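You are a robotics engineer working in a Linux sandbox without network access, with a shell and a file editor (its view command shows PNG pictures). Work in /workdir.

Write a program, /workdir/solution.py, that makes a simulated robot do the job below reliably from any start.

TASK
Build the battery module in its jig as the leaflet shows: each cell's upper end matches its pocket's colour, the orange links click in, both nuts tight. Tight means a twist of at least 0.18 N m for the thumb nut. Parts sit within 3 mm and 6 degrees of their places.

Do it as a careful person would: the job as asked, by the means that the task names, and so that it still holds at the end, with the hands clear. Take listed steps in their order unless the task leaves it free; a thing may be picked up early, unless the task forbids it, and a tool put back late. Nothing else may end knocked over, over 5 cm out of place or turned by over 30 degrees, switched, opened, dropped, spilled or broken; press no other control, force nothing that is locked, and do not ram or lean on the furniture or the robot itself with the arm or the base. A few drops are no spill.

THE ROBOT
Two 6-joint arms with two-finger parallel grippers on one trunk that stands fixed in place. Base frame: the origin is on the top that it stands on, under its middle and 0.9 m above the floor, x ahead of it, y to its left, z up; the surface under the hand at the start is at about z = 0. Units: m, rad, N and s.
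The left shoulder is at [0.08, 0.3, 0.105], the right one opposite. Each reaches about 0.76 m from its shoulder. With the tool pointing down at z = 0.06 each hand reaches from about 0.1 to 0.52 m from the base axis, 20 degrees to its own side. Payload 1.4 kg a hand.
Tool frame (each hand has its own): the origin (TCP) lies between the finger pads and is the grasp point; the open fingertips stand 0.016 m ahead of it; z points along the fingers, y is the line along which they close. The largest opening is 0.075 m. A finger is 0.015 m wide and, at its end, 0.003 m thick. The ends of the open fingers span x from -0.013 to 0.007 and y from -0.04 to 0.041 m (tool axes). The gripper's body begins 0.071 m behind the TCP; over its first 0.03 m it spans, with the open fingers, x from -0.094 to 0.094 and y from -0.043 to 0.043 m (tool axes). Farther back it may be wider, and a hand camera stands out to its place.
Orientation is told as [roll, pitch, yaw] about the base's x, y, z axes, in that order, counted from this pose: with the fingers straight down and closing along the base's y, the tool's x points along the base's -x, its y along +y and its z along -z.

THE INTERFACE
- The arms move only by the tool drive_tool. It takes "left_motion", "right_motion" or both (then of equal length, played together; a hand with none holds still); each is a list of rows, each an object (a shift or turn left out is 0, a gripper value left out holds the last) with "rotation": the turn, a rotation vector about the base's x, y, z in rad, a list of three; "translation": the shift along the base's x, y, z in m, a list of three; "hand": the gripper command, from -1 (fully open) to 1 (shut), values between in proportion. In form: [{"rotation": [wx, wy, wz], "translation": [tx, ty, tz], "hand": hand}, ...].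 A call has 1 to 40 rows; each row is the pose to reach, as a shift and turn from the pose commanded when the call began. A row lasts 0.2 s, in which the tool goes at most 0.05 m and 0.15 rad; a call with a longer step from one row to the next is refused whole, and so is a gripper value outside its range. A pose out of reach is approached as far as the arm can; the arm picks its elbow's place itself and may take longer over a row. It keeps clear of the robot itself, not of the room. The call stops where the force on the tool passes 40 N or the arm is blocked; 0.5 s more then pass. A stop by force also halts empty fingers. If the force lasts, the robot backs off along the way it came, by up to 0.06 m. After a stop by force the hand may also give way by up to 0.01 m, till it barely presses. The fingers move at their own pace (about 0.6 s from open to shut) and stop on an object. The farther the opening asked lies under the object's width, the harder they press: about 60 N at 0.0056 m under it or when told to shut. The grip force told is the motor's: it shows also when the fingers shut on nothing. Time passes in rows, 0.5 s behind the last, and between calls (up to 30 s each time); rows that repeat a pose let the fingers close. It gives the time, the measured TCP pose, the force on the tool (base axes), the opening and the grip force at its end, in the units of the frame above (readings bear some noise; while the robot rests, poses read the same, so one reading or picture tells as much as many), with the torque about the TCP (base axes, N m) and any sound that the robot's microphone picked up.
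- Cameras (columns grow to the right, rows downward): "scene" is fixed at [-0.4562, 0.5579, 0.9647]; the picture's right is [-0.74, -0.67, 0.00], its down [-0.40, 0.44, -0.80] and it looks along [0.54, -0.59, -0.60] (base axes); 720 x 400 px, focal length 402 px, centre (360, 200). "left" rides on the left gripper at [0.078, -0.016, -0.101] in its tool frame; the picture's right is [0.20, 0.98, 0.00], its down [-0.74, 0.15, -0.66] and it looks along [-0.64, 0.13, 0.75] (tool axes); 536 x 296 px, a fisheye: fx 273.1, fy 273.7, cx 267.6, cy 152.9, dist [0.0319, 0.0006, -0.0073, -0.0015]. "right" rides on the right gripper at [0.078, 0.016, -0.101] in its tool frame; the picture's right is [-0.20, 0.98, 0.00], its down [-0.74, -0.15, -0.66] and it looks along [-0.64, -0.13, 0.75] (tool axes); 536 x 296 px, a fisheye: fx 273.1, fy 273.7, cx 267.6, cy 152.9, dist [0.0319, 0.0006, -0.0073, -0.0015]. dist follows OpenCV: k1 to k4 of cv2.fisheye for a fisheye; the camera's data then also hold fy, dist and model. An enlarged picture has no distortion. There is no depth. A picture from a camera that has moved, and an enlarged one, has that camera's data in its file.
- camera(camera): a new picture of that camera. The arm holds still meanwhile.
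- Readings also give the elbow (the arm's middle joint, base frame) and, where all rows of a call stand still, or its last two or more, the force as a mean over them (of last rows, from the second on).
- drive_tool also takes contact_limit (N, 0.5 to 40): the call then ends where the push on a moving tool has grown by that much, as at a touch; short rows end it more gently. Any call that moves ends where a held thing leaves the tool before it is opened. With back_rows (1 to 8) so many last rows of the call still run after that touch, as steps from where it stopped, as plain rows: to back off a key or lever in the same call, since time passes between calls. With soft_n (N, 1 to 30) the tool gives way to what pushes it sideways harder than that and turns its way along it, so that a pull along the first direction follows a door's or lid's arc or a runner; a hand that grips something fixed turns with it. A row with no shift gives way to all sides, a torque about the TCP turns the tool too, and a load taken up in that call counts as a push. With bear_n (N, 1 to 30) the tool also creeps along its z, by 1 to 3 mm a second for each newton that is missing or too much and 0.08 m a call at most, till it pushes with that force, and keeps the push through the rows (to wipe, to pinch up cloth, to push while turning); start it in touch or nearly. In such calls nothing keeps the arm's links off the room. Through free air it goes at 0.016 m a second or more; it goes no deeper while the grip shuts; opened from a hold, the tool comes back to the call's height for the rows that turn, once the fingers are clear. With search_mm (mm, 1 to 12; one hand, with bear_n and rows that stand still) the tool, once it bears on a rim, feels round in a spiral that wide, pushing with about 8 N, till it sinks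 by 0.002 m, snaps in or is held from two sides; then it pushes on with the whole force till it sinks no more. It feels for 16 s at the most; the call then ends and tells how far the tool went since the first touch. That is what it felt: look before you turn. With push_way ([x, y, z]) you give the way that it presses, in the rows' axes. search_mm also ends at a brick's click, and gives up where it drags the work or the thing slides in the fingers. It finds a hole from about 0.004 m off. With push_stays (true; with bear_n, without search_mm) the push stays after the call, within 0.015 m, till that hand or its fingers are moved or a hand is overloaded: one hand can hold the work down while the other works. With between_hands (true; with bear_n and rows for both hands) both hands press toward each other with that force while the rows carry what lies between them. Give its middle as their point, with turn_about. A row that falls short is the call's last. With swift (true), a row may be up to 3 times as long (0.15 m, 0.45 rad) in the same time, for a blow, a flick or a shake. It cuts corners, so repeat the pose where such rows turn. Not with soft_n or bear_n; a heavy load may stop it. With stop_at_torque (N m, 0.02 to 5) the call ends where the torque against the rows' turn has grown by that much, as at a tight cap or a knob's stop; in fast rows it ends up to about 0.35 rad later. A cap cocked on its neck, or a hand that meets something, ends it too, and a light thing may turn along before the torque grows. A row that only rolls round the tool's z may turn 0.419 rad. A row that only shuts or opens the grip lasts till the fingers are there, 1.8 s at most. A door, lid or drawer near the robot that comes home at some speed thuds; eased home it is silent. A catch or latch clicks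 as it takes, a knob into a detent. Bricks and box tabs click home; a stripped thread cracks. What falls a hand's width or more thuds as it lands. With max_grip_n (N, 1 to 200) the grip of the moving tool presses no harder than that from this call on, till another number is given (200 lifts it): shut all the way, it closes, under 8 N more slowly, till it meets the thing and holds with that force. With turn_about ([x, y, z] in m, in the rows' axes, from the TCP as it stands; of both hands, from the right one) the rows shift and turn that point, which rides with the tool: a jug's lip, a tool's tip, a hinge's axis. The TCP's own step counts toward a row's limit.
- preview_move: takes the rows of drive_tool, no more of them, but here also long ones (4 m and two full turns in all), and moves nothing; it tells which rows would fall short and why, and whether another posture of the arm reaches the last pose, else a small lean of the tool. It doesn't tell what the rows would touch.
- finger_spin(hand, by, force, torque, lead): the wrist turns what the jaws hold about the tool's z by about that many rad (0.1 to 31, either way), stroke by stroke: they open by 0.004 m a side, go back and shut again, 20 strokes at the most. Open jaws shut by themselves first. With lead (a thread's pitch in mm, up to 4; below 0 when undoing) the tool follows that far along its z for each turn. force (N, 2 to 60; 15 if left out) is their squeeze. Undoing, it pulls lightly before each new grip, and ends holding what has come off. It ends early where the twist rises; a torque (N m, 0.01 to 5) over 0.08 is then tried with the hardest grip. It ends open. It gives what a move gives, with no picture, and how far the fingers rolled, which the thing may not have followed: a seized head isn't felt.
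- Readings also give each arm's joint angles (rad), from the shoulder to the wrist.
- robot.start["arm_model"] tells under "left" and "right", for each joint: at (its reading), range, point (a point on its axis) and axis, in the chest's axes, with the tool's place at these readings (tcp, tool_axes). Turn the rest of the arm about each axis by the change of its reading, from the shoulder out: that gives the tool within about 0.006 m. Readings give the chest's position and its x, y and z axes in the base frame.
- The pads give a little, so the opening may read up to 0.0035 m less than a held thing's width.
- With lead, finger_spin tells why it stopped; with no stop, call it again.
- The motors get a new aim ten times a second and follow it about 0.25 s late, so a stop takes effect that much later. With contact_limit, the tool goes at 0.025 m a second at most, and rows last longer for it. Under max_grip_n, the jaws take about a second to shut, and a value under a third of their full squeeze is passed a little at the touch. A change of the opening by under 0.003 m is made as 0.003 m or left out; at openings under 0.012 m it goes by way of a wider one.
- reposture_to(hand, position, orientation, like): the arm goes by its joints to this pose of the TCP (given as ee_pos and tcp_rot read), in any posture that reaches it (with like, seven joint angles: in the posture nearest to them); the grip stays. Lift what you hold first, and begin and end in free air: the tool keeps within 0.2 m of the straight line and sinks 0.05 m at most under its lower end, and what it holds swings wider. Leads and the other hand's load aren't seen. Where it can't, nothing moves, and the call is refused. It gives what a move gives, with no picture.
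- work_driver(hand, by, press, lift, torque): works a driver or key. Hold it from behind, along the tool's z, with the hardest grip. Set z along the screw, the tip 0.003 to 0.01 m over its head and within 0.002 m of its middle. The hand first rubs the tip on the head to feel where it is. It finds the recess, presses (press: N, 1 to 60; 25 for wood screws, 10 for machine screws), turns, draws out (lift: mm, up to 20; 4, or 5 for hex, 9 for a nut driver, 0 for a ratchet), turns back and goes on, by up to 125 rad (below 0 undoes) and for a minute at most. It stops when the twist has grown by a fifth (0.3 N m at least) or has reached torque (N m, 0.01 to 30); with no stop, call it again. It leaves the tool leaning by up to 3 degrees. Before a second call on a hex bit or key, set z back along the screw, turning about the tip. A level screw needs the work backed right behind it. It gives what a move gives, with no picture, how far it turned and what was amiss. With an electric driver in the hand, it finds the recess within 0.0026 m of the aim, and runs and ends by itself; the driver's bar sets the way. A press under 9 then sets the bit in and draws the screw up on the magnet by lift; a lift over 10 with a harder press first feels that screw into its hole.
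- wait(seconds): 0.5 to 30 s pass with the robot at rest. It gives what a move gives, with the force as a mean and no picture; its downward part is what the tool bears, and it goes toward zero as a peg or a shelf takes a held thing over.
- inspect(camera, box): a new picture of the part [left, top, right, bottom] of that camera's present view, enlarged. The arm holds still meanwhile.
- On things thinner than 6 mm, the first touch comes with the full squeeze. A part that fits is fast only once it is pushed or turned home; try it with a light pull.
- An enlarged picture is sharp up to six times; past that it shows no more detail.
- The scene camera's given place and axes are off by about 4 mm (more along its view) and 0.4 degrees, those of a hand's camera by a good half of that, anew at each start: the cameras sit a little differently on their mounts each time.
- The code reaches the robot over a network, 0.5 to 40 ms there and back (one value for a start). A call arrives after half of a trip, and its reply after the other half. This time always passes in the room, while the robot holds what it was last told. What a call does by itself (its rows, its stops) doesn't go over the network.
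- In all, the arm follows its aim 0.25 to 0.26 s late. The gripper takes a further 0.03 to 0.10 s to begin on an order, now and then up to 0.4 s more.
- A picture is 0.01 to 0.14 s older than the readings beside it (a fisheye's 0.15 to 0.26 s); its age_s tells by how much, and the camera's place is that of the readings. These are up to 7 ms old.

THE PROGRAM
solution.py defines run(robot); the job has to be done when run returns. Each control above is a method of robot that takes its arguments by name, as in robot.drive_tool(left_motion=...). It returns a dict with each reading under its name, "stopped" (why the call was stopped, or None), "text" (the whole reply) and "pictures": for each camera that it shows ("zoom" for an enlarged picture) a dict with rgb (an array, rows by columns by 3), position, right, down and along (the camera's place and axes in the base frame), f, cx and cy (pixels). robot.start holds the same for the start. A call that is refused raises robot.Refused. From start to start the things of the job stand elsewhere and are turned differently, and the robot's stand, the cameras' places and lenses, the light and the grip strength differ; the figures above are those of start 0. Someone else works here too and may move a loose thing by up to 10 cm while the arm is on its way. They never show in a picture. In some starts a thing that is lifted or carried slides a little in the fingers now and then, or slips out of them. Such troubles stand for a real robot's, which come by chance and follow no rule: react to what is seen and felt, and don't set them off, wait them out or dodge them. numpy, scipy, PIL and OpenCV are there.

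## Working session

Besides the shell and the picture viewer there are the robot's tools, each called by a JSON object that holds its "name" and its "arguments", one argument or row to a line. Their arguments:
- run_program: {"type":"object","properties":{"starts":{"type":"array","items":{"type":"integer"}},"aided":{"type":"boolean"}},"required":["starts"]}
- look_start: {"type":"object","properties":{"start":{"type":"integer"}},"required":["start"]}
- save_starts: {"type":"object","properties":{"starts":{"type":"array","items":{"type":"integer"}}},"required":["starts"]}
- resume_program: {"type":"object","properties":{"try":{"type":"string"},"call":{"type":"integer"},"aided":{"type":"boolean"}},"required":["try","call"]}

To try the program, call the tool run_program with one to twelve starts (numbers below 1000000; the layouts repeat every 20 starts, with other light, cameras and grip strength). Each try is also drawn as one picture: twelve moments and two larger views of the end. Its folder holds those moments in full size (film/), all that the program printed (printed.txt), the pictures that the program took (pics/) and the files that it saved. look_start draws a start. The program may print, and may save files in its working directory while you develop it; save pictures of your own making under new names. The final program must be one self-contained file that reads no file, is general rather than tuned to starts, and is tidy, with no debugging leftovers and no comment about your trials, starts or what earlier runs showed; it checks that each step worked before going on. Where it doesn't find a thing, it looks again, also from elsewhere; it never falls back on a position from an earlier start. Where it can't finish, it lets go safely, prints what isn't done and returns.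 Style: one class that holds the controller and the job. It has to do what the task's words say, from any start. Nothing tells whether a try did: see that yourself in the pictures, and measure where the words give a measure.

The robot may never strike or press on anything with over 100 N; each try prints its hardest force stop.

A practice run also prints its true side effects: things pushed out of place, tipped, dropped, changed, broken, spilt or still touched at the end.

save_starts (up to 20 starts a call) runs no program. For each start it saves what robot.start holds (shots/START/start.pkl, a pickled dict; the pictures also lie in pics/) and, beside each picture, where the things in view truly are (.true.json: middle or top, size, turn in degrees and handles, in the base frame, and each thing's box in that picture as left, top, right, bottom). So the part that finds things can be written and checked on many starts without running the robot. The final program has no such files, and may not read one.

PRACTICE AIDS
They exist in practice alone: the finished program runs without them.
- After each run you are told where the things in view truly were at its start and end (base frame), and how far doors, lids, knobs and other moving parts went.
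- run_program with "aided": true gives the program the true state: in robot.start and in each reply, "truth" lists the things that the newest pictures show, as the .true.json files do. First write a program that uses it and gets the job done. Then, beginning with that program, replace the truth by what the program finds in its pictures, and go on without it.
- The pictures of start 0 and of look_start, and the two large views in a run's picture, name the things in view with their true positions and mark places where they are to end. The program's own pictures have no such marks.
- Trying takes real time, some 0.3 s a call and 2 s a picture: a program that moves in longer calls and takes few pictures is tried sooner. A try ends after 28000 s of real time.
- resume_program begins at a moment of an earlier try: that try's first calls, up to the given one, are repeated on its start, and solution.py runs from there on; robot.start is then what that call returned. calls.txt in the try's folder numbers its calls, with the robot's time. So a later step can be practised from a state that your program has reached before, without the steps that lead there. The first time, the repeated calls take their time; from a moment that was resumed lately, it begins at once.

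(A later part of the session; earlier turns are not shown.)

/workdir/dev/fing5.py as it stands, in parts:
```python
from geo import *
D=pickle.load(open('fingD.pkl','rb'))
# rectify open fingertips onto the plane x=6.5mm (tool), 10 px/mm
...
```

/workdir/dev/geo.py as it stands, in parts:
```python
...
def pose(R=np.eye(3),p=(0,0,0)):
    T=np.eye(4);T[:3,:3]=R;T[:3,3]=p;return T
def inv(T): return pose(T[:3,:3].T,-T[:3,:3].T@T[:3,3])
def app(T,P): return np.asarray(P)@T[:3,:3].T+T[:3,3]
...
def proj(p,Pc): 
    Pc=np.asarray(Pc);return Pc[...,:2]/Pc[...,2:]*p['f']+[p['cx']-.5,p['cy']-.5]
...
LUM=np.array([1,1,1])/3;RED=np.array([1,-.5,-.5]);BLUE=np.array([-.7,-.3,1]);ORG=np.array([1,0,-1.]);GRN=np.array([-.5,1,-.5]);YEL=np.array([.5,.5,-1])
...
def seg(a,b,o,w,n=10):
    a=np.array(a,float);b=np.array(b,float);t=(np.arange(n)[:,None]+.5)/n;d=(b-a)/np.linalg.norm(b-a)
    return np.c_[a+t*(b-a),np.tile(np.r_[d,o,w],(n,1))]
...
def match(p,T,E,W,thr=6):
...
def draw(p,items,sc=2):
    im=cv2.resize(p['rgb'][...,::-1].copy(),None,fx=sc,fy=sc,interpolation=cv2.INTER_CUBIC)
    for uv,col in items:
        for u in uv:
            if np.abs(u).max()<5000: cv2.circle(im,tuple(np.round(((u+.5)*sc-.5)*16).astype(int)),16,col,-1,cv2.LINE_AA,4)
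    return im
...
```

View /tmp/m.png

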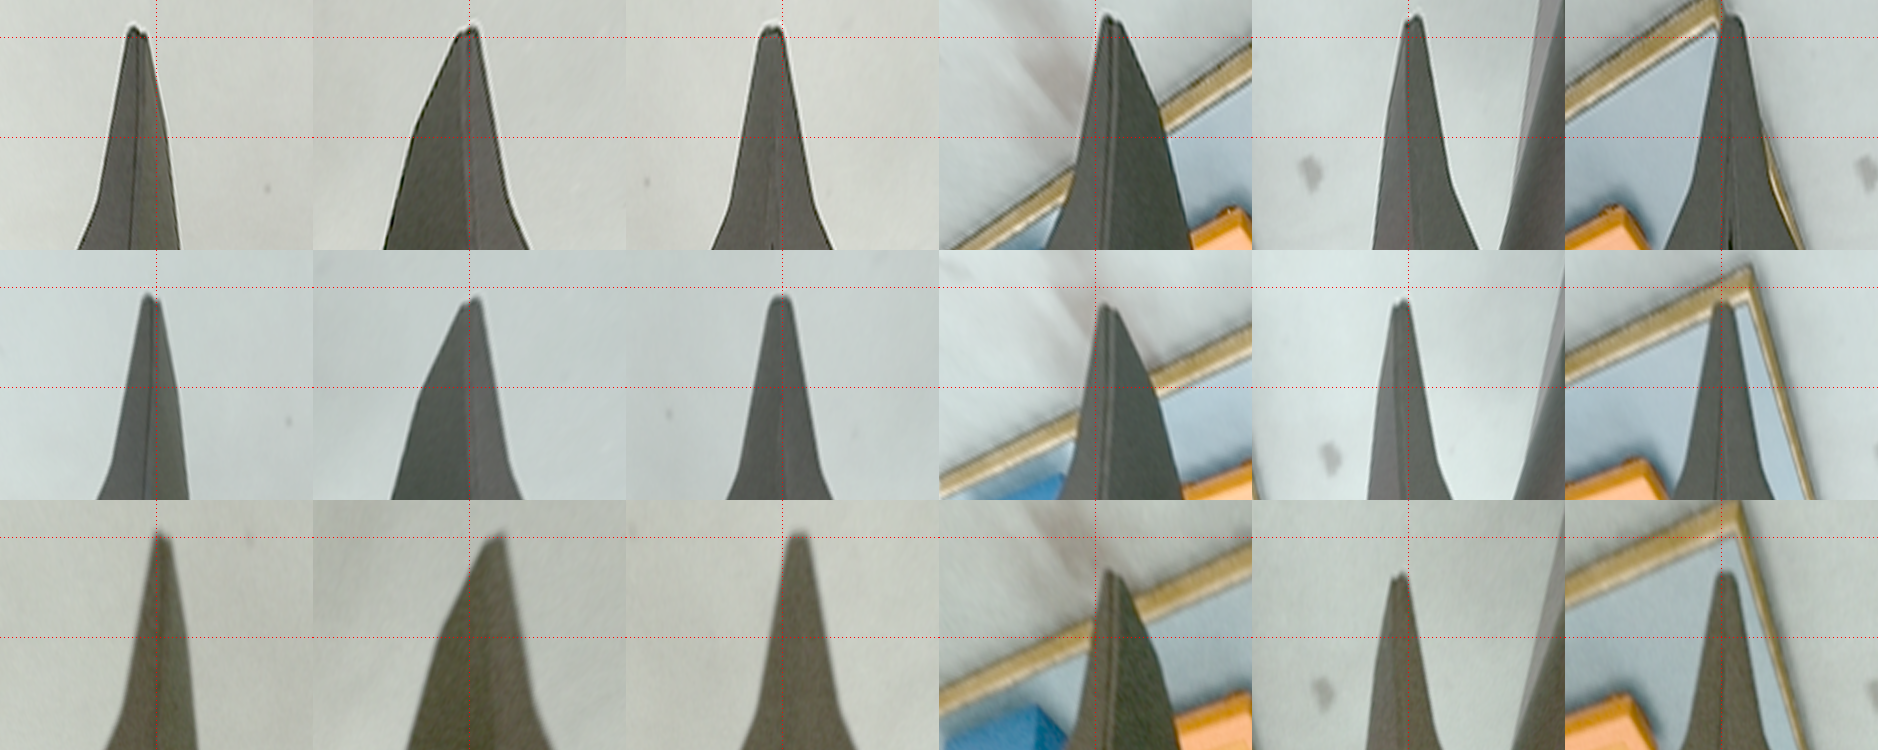

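```bash
cd /workdir/dev; cat > fing6.py <<'E'
from geo import *
D=pickle.load(open('fingD.pkl','rb'))
Z=np.array([14.,0,-10,-20,-35])/1000;O=np.array([1.9,4.7,6.5,10.5,17])/1000
def edges(s):
    E=[seg([0,s*O[i],Z[i]],[0,s*O[i+1],Z[i+1]],[0,s,0],-LUM,8) for i in range(4)]
    return np.vstack(E+[seg([0,s*.0003,.0157],[0,s*.0012,.0157],[0,0,1],-LUM,3)])
out=[]
for k,(M,ps) in enumerate(D):
    row=[]
    for p,w in ps:
        for s in(-1,1):
            best=None
            for z0 in(-.004,0,.004):
                v=np.array([s*w/2,z0]);E=edges(s)
                for W in(12,8,4,2,2):
                    q,n,ok=match(p,inv(M)@pose(p=[.0065,*v]),E,W,15)
                    r=least_squares(lambda v:((proj(p,app(inv(M),E[:,:3]+[.0065,*v]))-q)*n).sum(1)[ok],v,loss='soft_l1',f_scale=W/6,x_scale=.001);v=r.x
                sc=(np.abs(r.fun)<.5).sum()
                if best is None or sc>best[0]:best=sc,v
            row.append(np.r_[best[1]*1000,best[0]])
    row=np.array(row).reshape(5,2,3);out.append(row)
    print(k,'LR'[k%2],np.array([w for p,w in ps])*1000,'gap',row[:,1,0]-row[:,0,0],'mid',row[:,:,0].mean(1),'z',row[:,:,1].mean(1),'dz',(row[:,1,1]-row[:,0,1])[[0,4]])
E
python3 fing6.py
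```

```text
0 L [74.9 55.9 38.  19.   0. ] gap [78.17 59.14 41.05 21.6   0.38] mid [0.67 0.65 0.67 0.61 0.56] z [1.83 1.31 1.09 1.39 0.89] dz [-0.1 -0. ]
1 R [74.9 55.9 38.  19.   0. ] gap [74.07 55.77 38.35 20.07 -0.39] mid [2.81 2.76 2.77 2.78 2.74] z [-2.41 -2.56 -2.54 -2.63 -2.8 ] dz [-0.05 -0.27]
2 L [75. 56. 38. 19.  0.] gap [80.63 60.92 42.51 22.92  0.86] mid [-1.87 -1.88 -1.76 -1.8  -1.8 ] z [ 0.54  0.29 -0.3  -0.65 -0.83] dz [1.86 0.56]
3 R [75. 56. 38. 19.  0.] gap [75.31 56.76 39.15 20.75 -0.28] mid [1.57 1.62 1.62 1.75 1.68] z [3.69 3.44 3.24 2.85 3.06] dz [-0.24 -1.02]
4 L [75.  56.1 38.1 18.9  0. ] gap [78.38 59.59 41.11 22.08  0.36] mid [-0.33 -0.21 -0.24 -0.28 -0.3 ] z [-1.49 -2.6  -2.46 -3.02 -3.02] dz [-0.89 -1.3 ]
5 R [75.  56.1 38.1 18.9  0. ] gap [73.83 55.53 38.17 20.01 -0.45] mid [0.32 0.28 0.24 0.34 0.33] z [-2.17 -2.28 -2.25 -2.47 -2.47] dz [ 0.55 -0.89]
6 L [74.9 56.2 37.8 19.1  0. ] gap [76.86 57.94 40.21 21.25 -0.03] mid [-1.18 -1.27 -1.16 -1.18 -1.33] z [-1.85 -2.12 -2.6  -2.7  -2.78] dz [0.47 0.29]
7 R [74.9 56.2 37.8 19.1  0. ] gap [74.97 56.39 38.84 20.55 -0.09] mid [-0.17 -0.17 -0.15 -0.25 -0.16] z [-1.36 -1.41 -1.46 -2.   -2.19] dz [0.3  0.52]
8 L [75.  55.9 37.9 19.1  0. ] gap [80.83 60.98 42.62 22.85  0.68] mid [2.33 2.31 2.52 2.46 2.45] z [-0.29 -0.51 -1.39 -1.52 -1.71] dz [1.49 0.53]
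9 R [75.  55.9 37.9 19.1  0. ] gap [72.85 54.93 37.93 19.66 -0.52] mid [0.6  0.53 0.54 0.65 0.64] z [-4.62 -5.09 -5.29 -5.   -5.11] dz [-1.59 -0.38]
10 L [74.9 55.9 36.9 19.   0. ] gap [75.85 57.04 38.21 20.74 -0.1 ] mid [-1.93 -1.97 -1.95 -1.9  -1.88] z [-4.22 -4.22 -4.16 -4.71 -4.97] dz [ 0.17 -0.42]
11 R [74.9 55.9 38.  19.   0. ] gap [78.07 58.93 40.91 21.77  0.48] mid [2.57 2.68 2.74 2.69 2.48] z [ 0.01 -0.3  -0.77 -1.06 -1.6 ] dz [ 0.43 -0.16]
12 L [75. 56. 38. 19.  0.] gap [76.78 57.8  39.86 20.95  0.08] mid [0.45 0.44 0.41 0.36 0.37] z [-3.45 -3.53 -3.66 -3.8  -4.37] dz [-0.18 -0.2 ]
13 R [75. 56. 38. 19.  0.] gap [74.6  56.4  38.93 20.37 -0.11] mid [2.33 2.49 2.51 2.47 2.55] z [-2.88 -3.48 -3.49 -3.3  -3.57] dz [-1.47 -2.23]
14 L [75. 56. 38. 19.  0.] gap [75.15 56.58 39.1  20.5  -0.13] mid [-0.59 -0.61 -0.63 -0.56 -0.67] z [-2.61 -2.7  -2.97 -2.95 -3.29] dz [0.31 0.2 ]
15 R [75. 56. 38. 19.  0.] gap [79.04 59.64 41.25 22.04  0.58] mid [1.03 1.03 1.02 0.96 0.97] z [ 1.15  0.96  0.77  0.3  -0.22] dz [-1.52  0.07]
16 L [74.9 55.9 38.  19.   0. ] gap [78.8  59.62 41.21 22.06  0.52] mid [0.86 0.82 0.69 0.71 0.72] z [ 1.26  0.77  0.73  0.29 -0.08] dz [2.31 0.85]
17 R [74.9 55.9 38.  19.   0. ] gap [76.63 57.69 39.88 21.07 -0.23] mid [1.92 1.99 1.97 2.14 2.12] z [-2.15 -2.28 -2.62 -2.75 -2.72] dz [-0.22 -0.15]
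18 L [75.  56.1 38.1 18.9  0. ] gap [76.47 57.52 39.95 21.11  0.18] mid [-2.18 -2.17 -2.16 -2.36 -2.3 ] z [-1.94 -1.82 -2.3  -2.26 -2.55] dz [2.15 1.36]
19 R [75.  56.1 38.1 18.9  0. ] gap [76.25 57.41 39.68 20.87  0.07] mid [-0.5  -0.49 -0.51 -0.39 -0.5 ] z [-2.4  -2.55 -2.81 -2.97 -3.49] dz [ 0.33 -0.04]
```

```bash
cd /workdir/dev; cat > fing4.py <<'E'
from geo import *
D=[(M,ps[:3]) for M,ps in pickle.load(open('fingD.pkl','rb'))]
Z=np.array([15.,8,0,-10,-20,-35,-50])/1000
x0=np.r_[[-3,-8,-12,-17,-22,-31,-39],[1.7,3,5,7,11,17,23],6.5,15.]/1000
def edges(x,w):
    far,out,near,tip=x[:7],x[7:14],x[14],x[15];E=[];g=w/2+.0009
    for s in(-1,1):
        yi=g+.055*np.maximum(0,-Z)
        for i in range(6):
            n=5
            E.append(seg([near,s*(g+out[i]),Z[i]],[near,s*(g+out[i+1]),Z[i+1]],[0,s,0],-LUM,n))
            if w>.05:E.append(seg([far[i],s*yi[i],Z[i]],[far[i+1],s*yi[i+1],Z[i+1]],[0,-s,0],-LUM,n))
        E.append(seg([near,s*(g+.0003),tip],[near,s*(g+.0012),tip],[0,0,1],-LUM,4))
    return np.vstack(E)
x=x0.copy();off=np.zeros((len(D),6))
def mt(M,o): return pose(Rot.from_rotvec(o[3:]).as_matrix()@M[:3,:3],M[:3,3]+o[:3])
for W in(14,10,6,4,2,2,2):
    ms=[[match(p,inv(mt(M,off[i])),edges(x,w),W,15) for p,w in ps] for i,(M,ps) in enumerate(D)]
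    def res(x,i,o):
        M,ps=D[i];T=inv(mt(M,o))
        return np.concatenate([((proj(p,app(T,ED[round(w,3)] [:,:3]))-q)*n).sum(1)[ok] for (p,w),(q,n,ok) in zip(ps,ms[i])])
    ws={round(w,3) for M,ps in D for p,w in ps}
    def f(v):
        global ED
        xx=v[:16];ED={w:edges(xx,w) for w in ws};o=v[16:].reshape(-1,6);o=o-o.mean(0)
        r=np.concatenate([res(xx,i,o[i]) for i in range(len(D))]);c=W/6;r=np.sign(r)*c*np.sqrt(np.log1p((r/c)**2))
        return np.r_[r,(o/([.002]*3+[.004]*3)).ravel()*.5,v[16:].reshape(-1,6).mean(0)*1e3,(xx-x0)*100]
    r=least_squares(f,np.r_[x,off.ravel()],x_scale=.001,max_nfev=8)
    x=r.x[:16];off=r.x[16:].reshape(-1,6);off=off-off.mean(0);print(x*1000,np.median(np.abs(r.fun)))
print(np.c_[off[:,:3]*1000,np.degrees(off[:,3:])]);pickle.dump((x,off),open('fing4.pkl','wb'))
ims=[]
for k in (2,3):
    M,ps=D[k];row=[]
    for j in (0,1,2):
        p,w=ps[j];q=dict(p);q['rgb']=(255*(p['rgb']/255.)**.5).astype(np.uint8)
        row.append(draw(q,[(proj(p,app(inv(mt(M,off[k])),edges(x,w)[:,:3])),(0,255,0))],1.2)[330:])
    ims.append(np.hstack(row))
cv2.imwrite('/tmp/m.png',np.vstack(ims))
E
time python3 fing4.py
```

```text
[ -8.36 -14.56 -19.96 -27.81 -36.57 -49.76 -62.38   2.3    3.87   5.25   6.99  10.92  17.25  23.44   5.45  16.05] 0.46262050765475116
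[ -9.25 -15.67 -21.96 -30.7  -39.61 -52.7  -65.85   2.41   3.65   5.1    6.8   10.79  17.13  23.28   5.55  16.23] 0.42282742064014467
[ -9.02 -15.54 -21.91 -30.65 -39.47 -52.69 -66.02   2.28   3.53   4.97   6.67  10.65  17.    23.16   5.69  16.03] 0.3561578452445889
[ -8.5  -15.09 -21.48 -30.23 -39.09 -52.19 -64.01   2.32   3.55   5.     6.64  10.48  16.84  22.98   5.85  15.69] 0.22471610033899259
[ -8.43 -15.05 -21.43 -30.15 -39.01 -52.15 -63.97   2.25   3.5    4.94   6.58  10.4   16.79  22.95   5.94  15.57] 0.18466776172459967
[ -8.43 -15.08 -21.42 -30.16 -38.97 -52.2  -63.75   2.25   3.5    4.94   6.58  10.39  16.77  22.95   5.95  15.6 ] 0.1778774457868052
[ -8.46 -15.1  -21.4  -30.14 -38.98 -52.17 -63.8    2.25   3.5    4.95   6.58  10.4   16.78  22.96   5.94  15.6 ] 0.17566086726876948
[[-0.95 -0.07 -2.19  0.19  0.01  0.13]
 [ 2.55 -2.21 -2.73  0.03  0.05 -0.04]
 [-2.91  2.34  1.53  0.04  0.07  0.11]
 [ 1.65 -1.27 -7.14  0.02 -0.08 -0.11]
 [-1.59  1.34  2.14  0.41  0.13  0.09]
 [ 2.78  0.7  -3.13 -0.   -0.05  0.14]
 [-0.08  1.7   0.53  0.17  0.07  0.24]
 [ 1.81 -0.18 -2.62 -0.35  0.02 -0.21]
 [-9.68  2.02 15.36 -0.46 -0.21 -0.16]
 [ 3.42 -0.23 -1.71 -0.03  0.21 -0.35]
 [ 0.66  1.84  1.71  0.12  0.1   0.05]
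 [-0.75 -2.63  0.32 -0.08 -0.18  0.05]
 [-0.34  0.08  1.53  0.27  0.32  0.17]
 [ 2.66 -1.39 -1.36  0.37 -0.26 -0.18]
 [ 1.85  0.6  -0.94  0.15 -0.14  0.18]
 [-1.64 -1.86 -0.32 -0.24  0.01 -0.26]
 [-1.39 -0.16 -0.65  0.03  0.01  0.39]
 [ 0.24 -2.91  0.2  -0.32  0.12 -0.4 ]
 [ 1.25  2.   -0.75 -0.11 -0.28  0.28]
 [ 0.46  0.29  0.23 -0.21  0.08 -0.1 ]]
real	0m33.839s
user	0m44.677s
sys	0m0.261s
```

```bash
cd /workdir/dev; python3 - <<'E'
import re
s=open('fing4.py').read()
s=s.replace("x0=np.r_[[-3,-8,-12,-17,-22,-31,-39],[1.7,3,5,7,11,17,23],6.5,15.]/1000","x0=np.r_[[-8,-15,-21,-30,-39,-52,-64],[2.2,3.5,5,6.6,10.4,16.8,23],6,15.6,[0,0,0,.5,1,2,3]]/1000")
s=s.replace("yi=g+.055*np.maximum(0,-Z)","yi=g+x[16:23]").replace("v[:16]","v[:23]").replace("v[16:]","v[23:]").replace("r.x[:16]","r.x[:23]").replace("r.x[16:]","r.x[23:]")
s=s.replace("off=np.zeros((len(D),6))","off=pickle.load(open('fing4.pkl','rb'))[1];off[8]=[-.003,-.002,.002,0,0,0];off[3]=[.001,-.001,-.005,0,0,0]").replace("(14,10,6,4,2,2,2)","(10,6,4,2,2,2)").replace("open('fing4.pkl','wb')","open('fing4b.pkl','wb')")
open('fing4b.py','w').write(s)
E
python3 fing4b.py
```

```text
[ -3.92 -11.12 -18.1  -27.11 -35.93 -49.84 -64.98   1.94   3.2    4.67   6.28  10.11  16.51  22.7    6.24  15.19  -0.92  -0.89  -0.84  -0.19   0.34   1.33
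   2.29] 0.3980793149084994
[ -4.24 -10.65 -17.74 -27.01 -35.71 -49.54 -67.68   1.89   3.19   4.63   6.23  10.03  16.43  22.63   6.33  15.13  -0.9   -0.92  -0.89  -0.21   0.31   1.3
   2.63] 0.3364935369340838
[ -4.09 -10.63 -17.78 -27.   -36.   -49.73 -63.18   1.85   3.15   4.61   6.21   9.88  16.29  22.47   6.48  14.86  -0.82  -0.81  -0.78  -0.12   0.48   1.43
   2.3 ] 0.13370272185460397
[ -3.91 -10.5  -17.73 -26.88 -35.98 -49.59 -63.13   1.78   3.12   4.56   6.19   9.86  16.26  22.48   6.53  14.78  -0.85  -0.85  -0.79  -0.14   0.47   1.41
   2.29] 0.10207004974394884
[ -3.93 -10.41 -17.69 -26.84 -35.92 -49.55 -62.95   1.77   3.11   4.55   6.19   9.85  16.25  22.48   6.54  14.78  -0.85  -0.86  -0.8   -0.15   0.46   1.4
   2.27] 0.09437116547492648
[ -3.93 -10.43 -17.67 -26.87 -35.92 -49.59 -62.95   1.76   3.12   4.55   6.19   9.85  16.25  22.49   6.54  14.77  -0.85  -0.86  -0.8   -0.15   0.46   1.41
   2.26] 0.09510640994505162
[[ -0.89  -0.38  -2.08   0.06  -0.03  -0.03]
 [  2.51  -1.85  -2.6    0.16   0.04   0.13]
 [ -2.82   2.11   1.51  -0.07   0.05  -0.  ]
 [  1.67  -0.95  -6.97   0.16  -0.11   0.03]
 [ -1.53   1.16   2.08   0.33   0.12  -0.03]
 [  2.74   1.15  -2.99   0.17  -0.07   0.35]
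 [ -0.     1.4    0.62   0.04   0.02   0.11]
 [  1.79   0.19  -2.52  -0.21  -0.    -0.03]
 [-10.22   1.22  14.23  -0.75   0.2   -0.49]
 [  3.37  -0.04  -1.68   0.09   0.23  -0.25]
 [  0.74   1.66   1.76   0.01   0.05  -0.06]
 [ -0.66  -2.36   0.42   0.04  -0.24   0.19]
 [ -0.29  -0.2    1.43   0.16   0.33   0.02]
 [  2.63  -0.97  -1.24   0.53  -0.28   0.01]
 [  1.9    0.27  -0.82   0.02  -0.18   0.01]
 [ -1.57  -1.67  -0.25  -0.13  -0.02  -0.15]
 [ -1.38  -0.38  -0.61  -0.09   0.01   0.26]
 [  0.24  -2.66   0.19  -0.22   0.13  -0.27]
 [  1.27   1.73  -0.75  -0.23  -0.29   0.14]
 [  0.5    0.58   0.26  -0.07   0.06   0.04]]
```

```bash
cd /workdir/dev; sed -i 's/,W,15)/,W,5)/; s/g=w\/2+.0009/g=w\/2/; s/\[2.2,3.5,5,6.6,10.4,16.8,23\]/[2.7,4,5.4,7.1,10.7,17.1,23.4]/; s/\[0,0,0,.5,1,2,3\]/[0,0,0,.7,1.3,2.3,3.2]/; s/\[-8,-15,-21,-30,-39,-52,-64\]/[-4,-10.4,-17.7,-27,-36,-50,-63]/; s/g+.0003/g+.0012/; s/g+.0012),tip\],\[0,0,1\]/g+.0021),tip],[0,0,1]/' fing4b.py; python3 fing4b.py | tail -22
```

```text
[ -3.87 -10.41 -17.65 -26.78 -35.88 -49.52 -63.     2.65   4.01   5.44   7.08  10.73  17.13  23.37   6.55  14.75   0.05   0.04   0.1    0.74   1.35   2.29
   3.15] 0.09510229712198454
[[-0.91 -0.39 -2.06  0.06 -0.03 -0.04]
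 [ 2.49 -1.86 -2.63  0.15  0.05  0.13]
 [-2.83  2.11  1.53 -0.07  0.05 -0.01]
 [ 1.69 -0.98 -6.99  0.15 -0.11  0.02]
 [-1.55  1.12  2.08  0.31  0.13 -0.04]
 [ 2.72  1.16 -3.03  0.16 -0.06  0.37]
 [-0.02  1.42  0.6   0.04  0.03  0.11]
 [ 1.77  0.17 -2.54 -0.21  0.01 -0.03]
 [-9.96  1.19 14.49 -0.74  0.06 -0.51]
 [ 3.39 -0.01 -1.68  0.09  0.22 -0.24]
 [ 0.72  1.65  1.8   0.01  0.05 -0.07]
 [-0.73 -2.29  0.36  0.05 -0.21  0.22]
 [-0.31 -0.2   1.42  0.16  0.33  0.02]
 [ 2.64 -0.95 -1.23  0.54 -0.29  0.02]
 [ 1.88  0.25 -0.82  0.02 -0.18  0.  ]
 [-1.59 -1.69 -0.29 -0.14 -0.01 -0.16]
 [-1.4  -0.39 -0.63 -0.09  0.02  0.26]
 [ 0.26 -2.67  0.18 -0.22  0.12 -0.27]
 [ 1.27  1.73 -0.77 -0.23 -0.28  0.15]
 [ 0.44  0.62  0.21 -0.07  0.09  0.06]]
```

```bash
cd /workdir/dev; cat > /tmp/a.py <<'E'
exec(open('fing4b.py').read().split('for W in')[0])
x,off=pickle.load(open('fing4b.pkl','rb'));ims=[]
for k in (8,3):
    M,ps=D[k];row=[]
    print(ps[0][0]['f'],M[:3,3])
    for j in (0,2):
        p,w=ps[j];q=dict(p);q['rgb']=(255*(p['rgb']/255.)**.5).astype(np.uint8)
        row.append(draw(q,[(proj(p,app(inv(mt(M,off[k])),edges(x,w)[:,:3])),(0,255,0))],1.5)[420:])
    ims.append(np.hstack(row))
cv2.imwrite('/tmp/m.png',np.vstack(ims))
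E
PYTHONPATH=. python3 /tmp/a.py
```

```text
Traceback (most recent call last):
  File "/tmp/a.py", line 1, in <module>
    exec(open('fing4b.py').read().split('for W in')[0])
    ~~~~^^^^^^^^^^^^^^^^^^^^^^^^^^^^^^^^^^^^^^^^^^^^^^^
  File "<string>", line 1, in <module>
  File "/workdir/dev/geo.py", line 1, in <module>
    import numpy as np, cv2, pickle
ModuleNotFoundError: No module named 'cv2'
```

View /tmp/m.png

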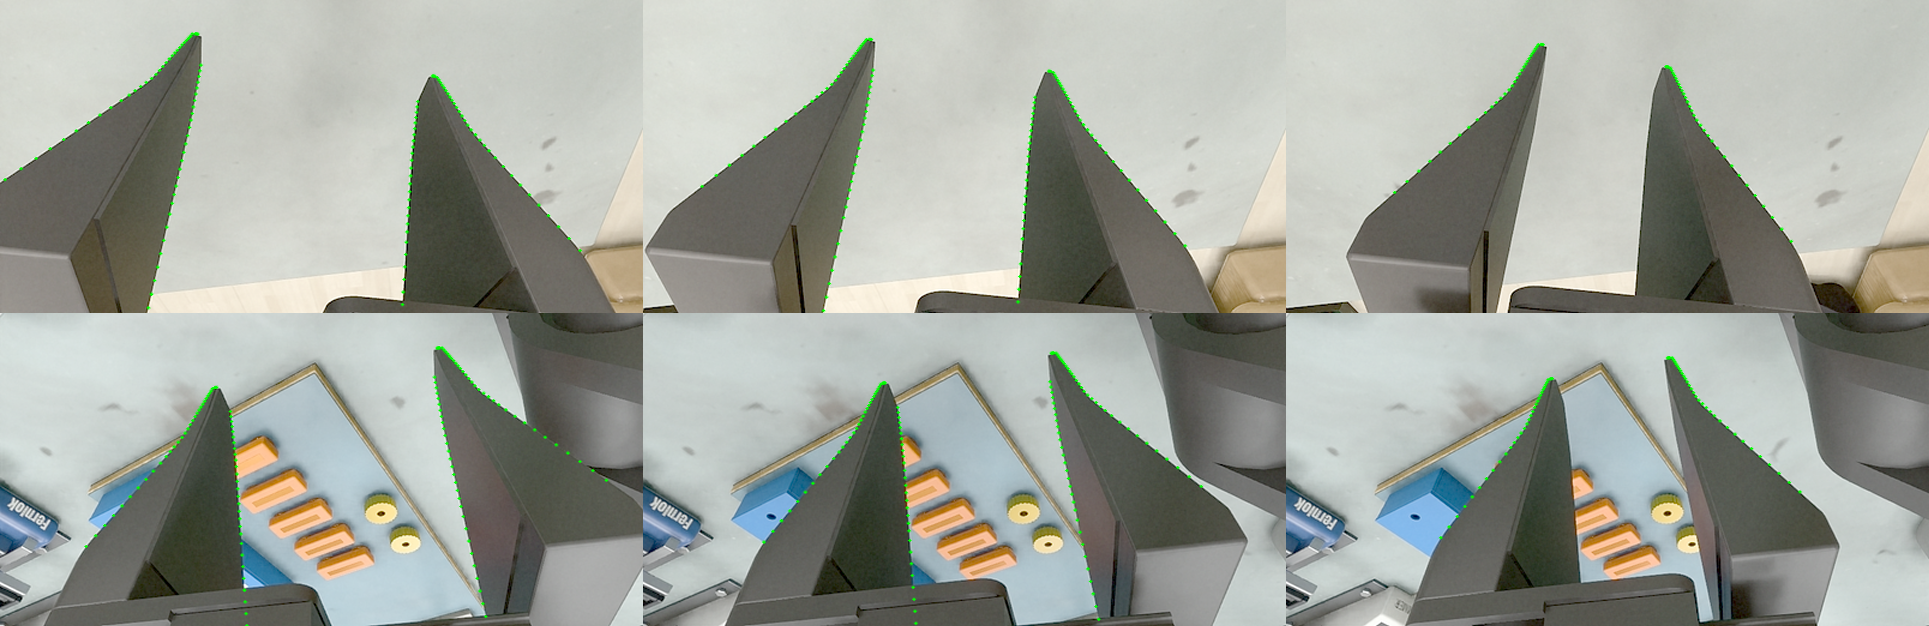

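```bash
cd /workdir/dev; cp /tmp/a.py a.py; python3 a.py
```

```text
340.9 [ 0.08 -0.02 -0.1 ]
340.9 [ 0.08  0.02 -0.1 ]
```

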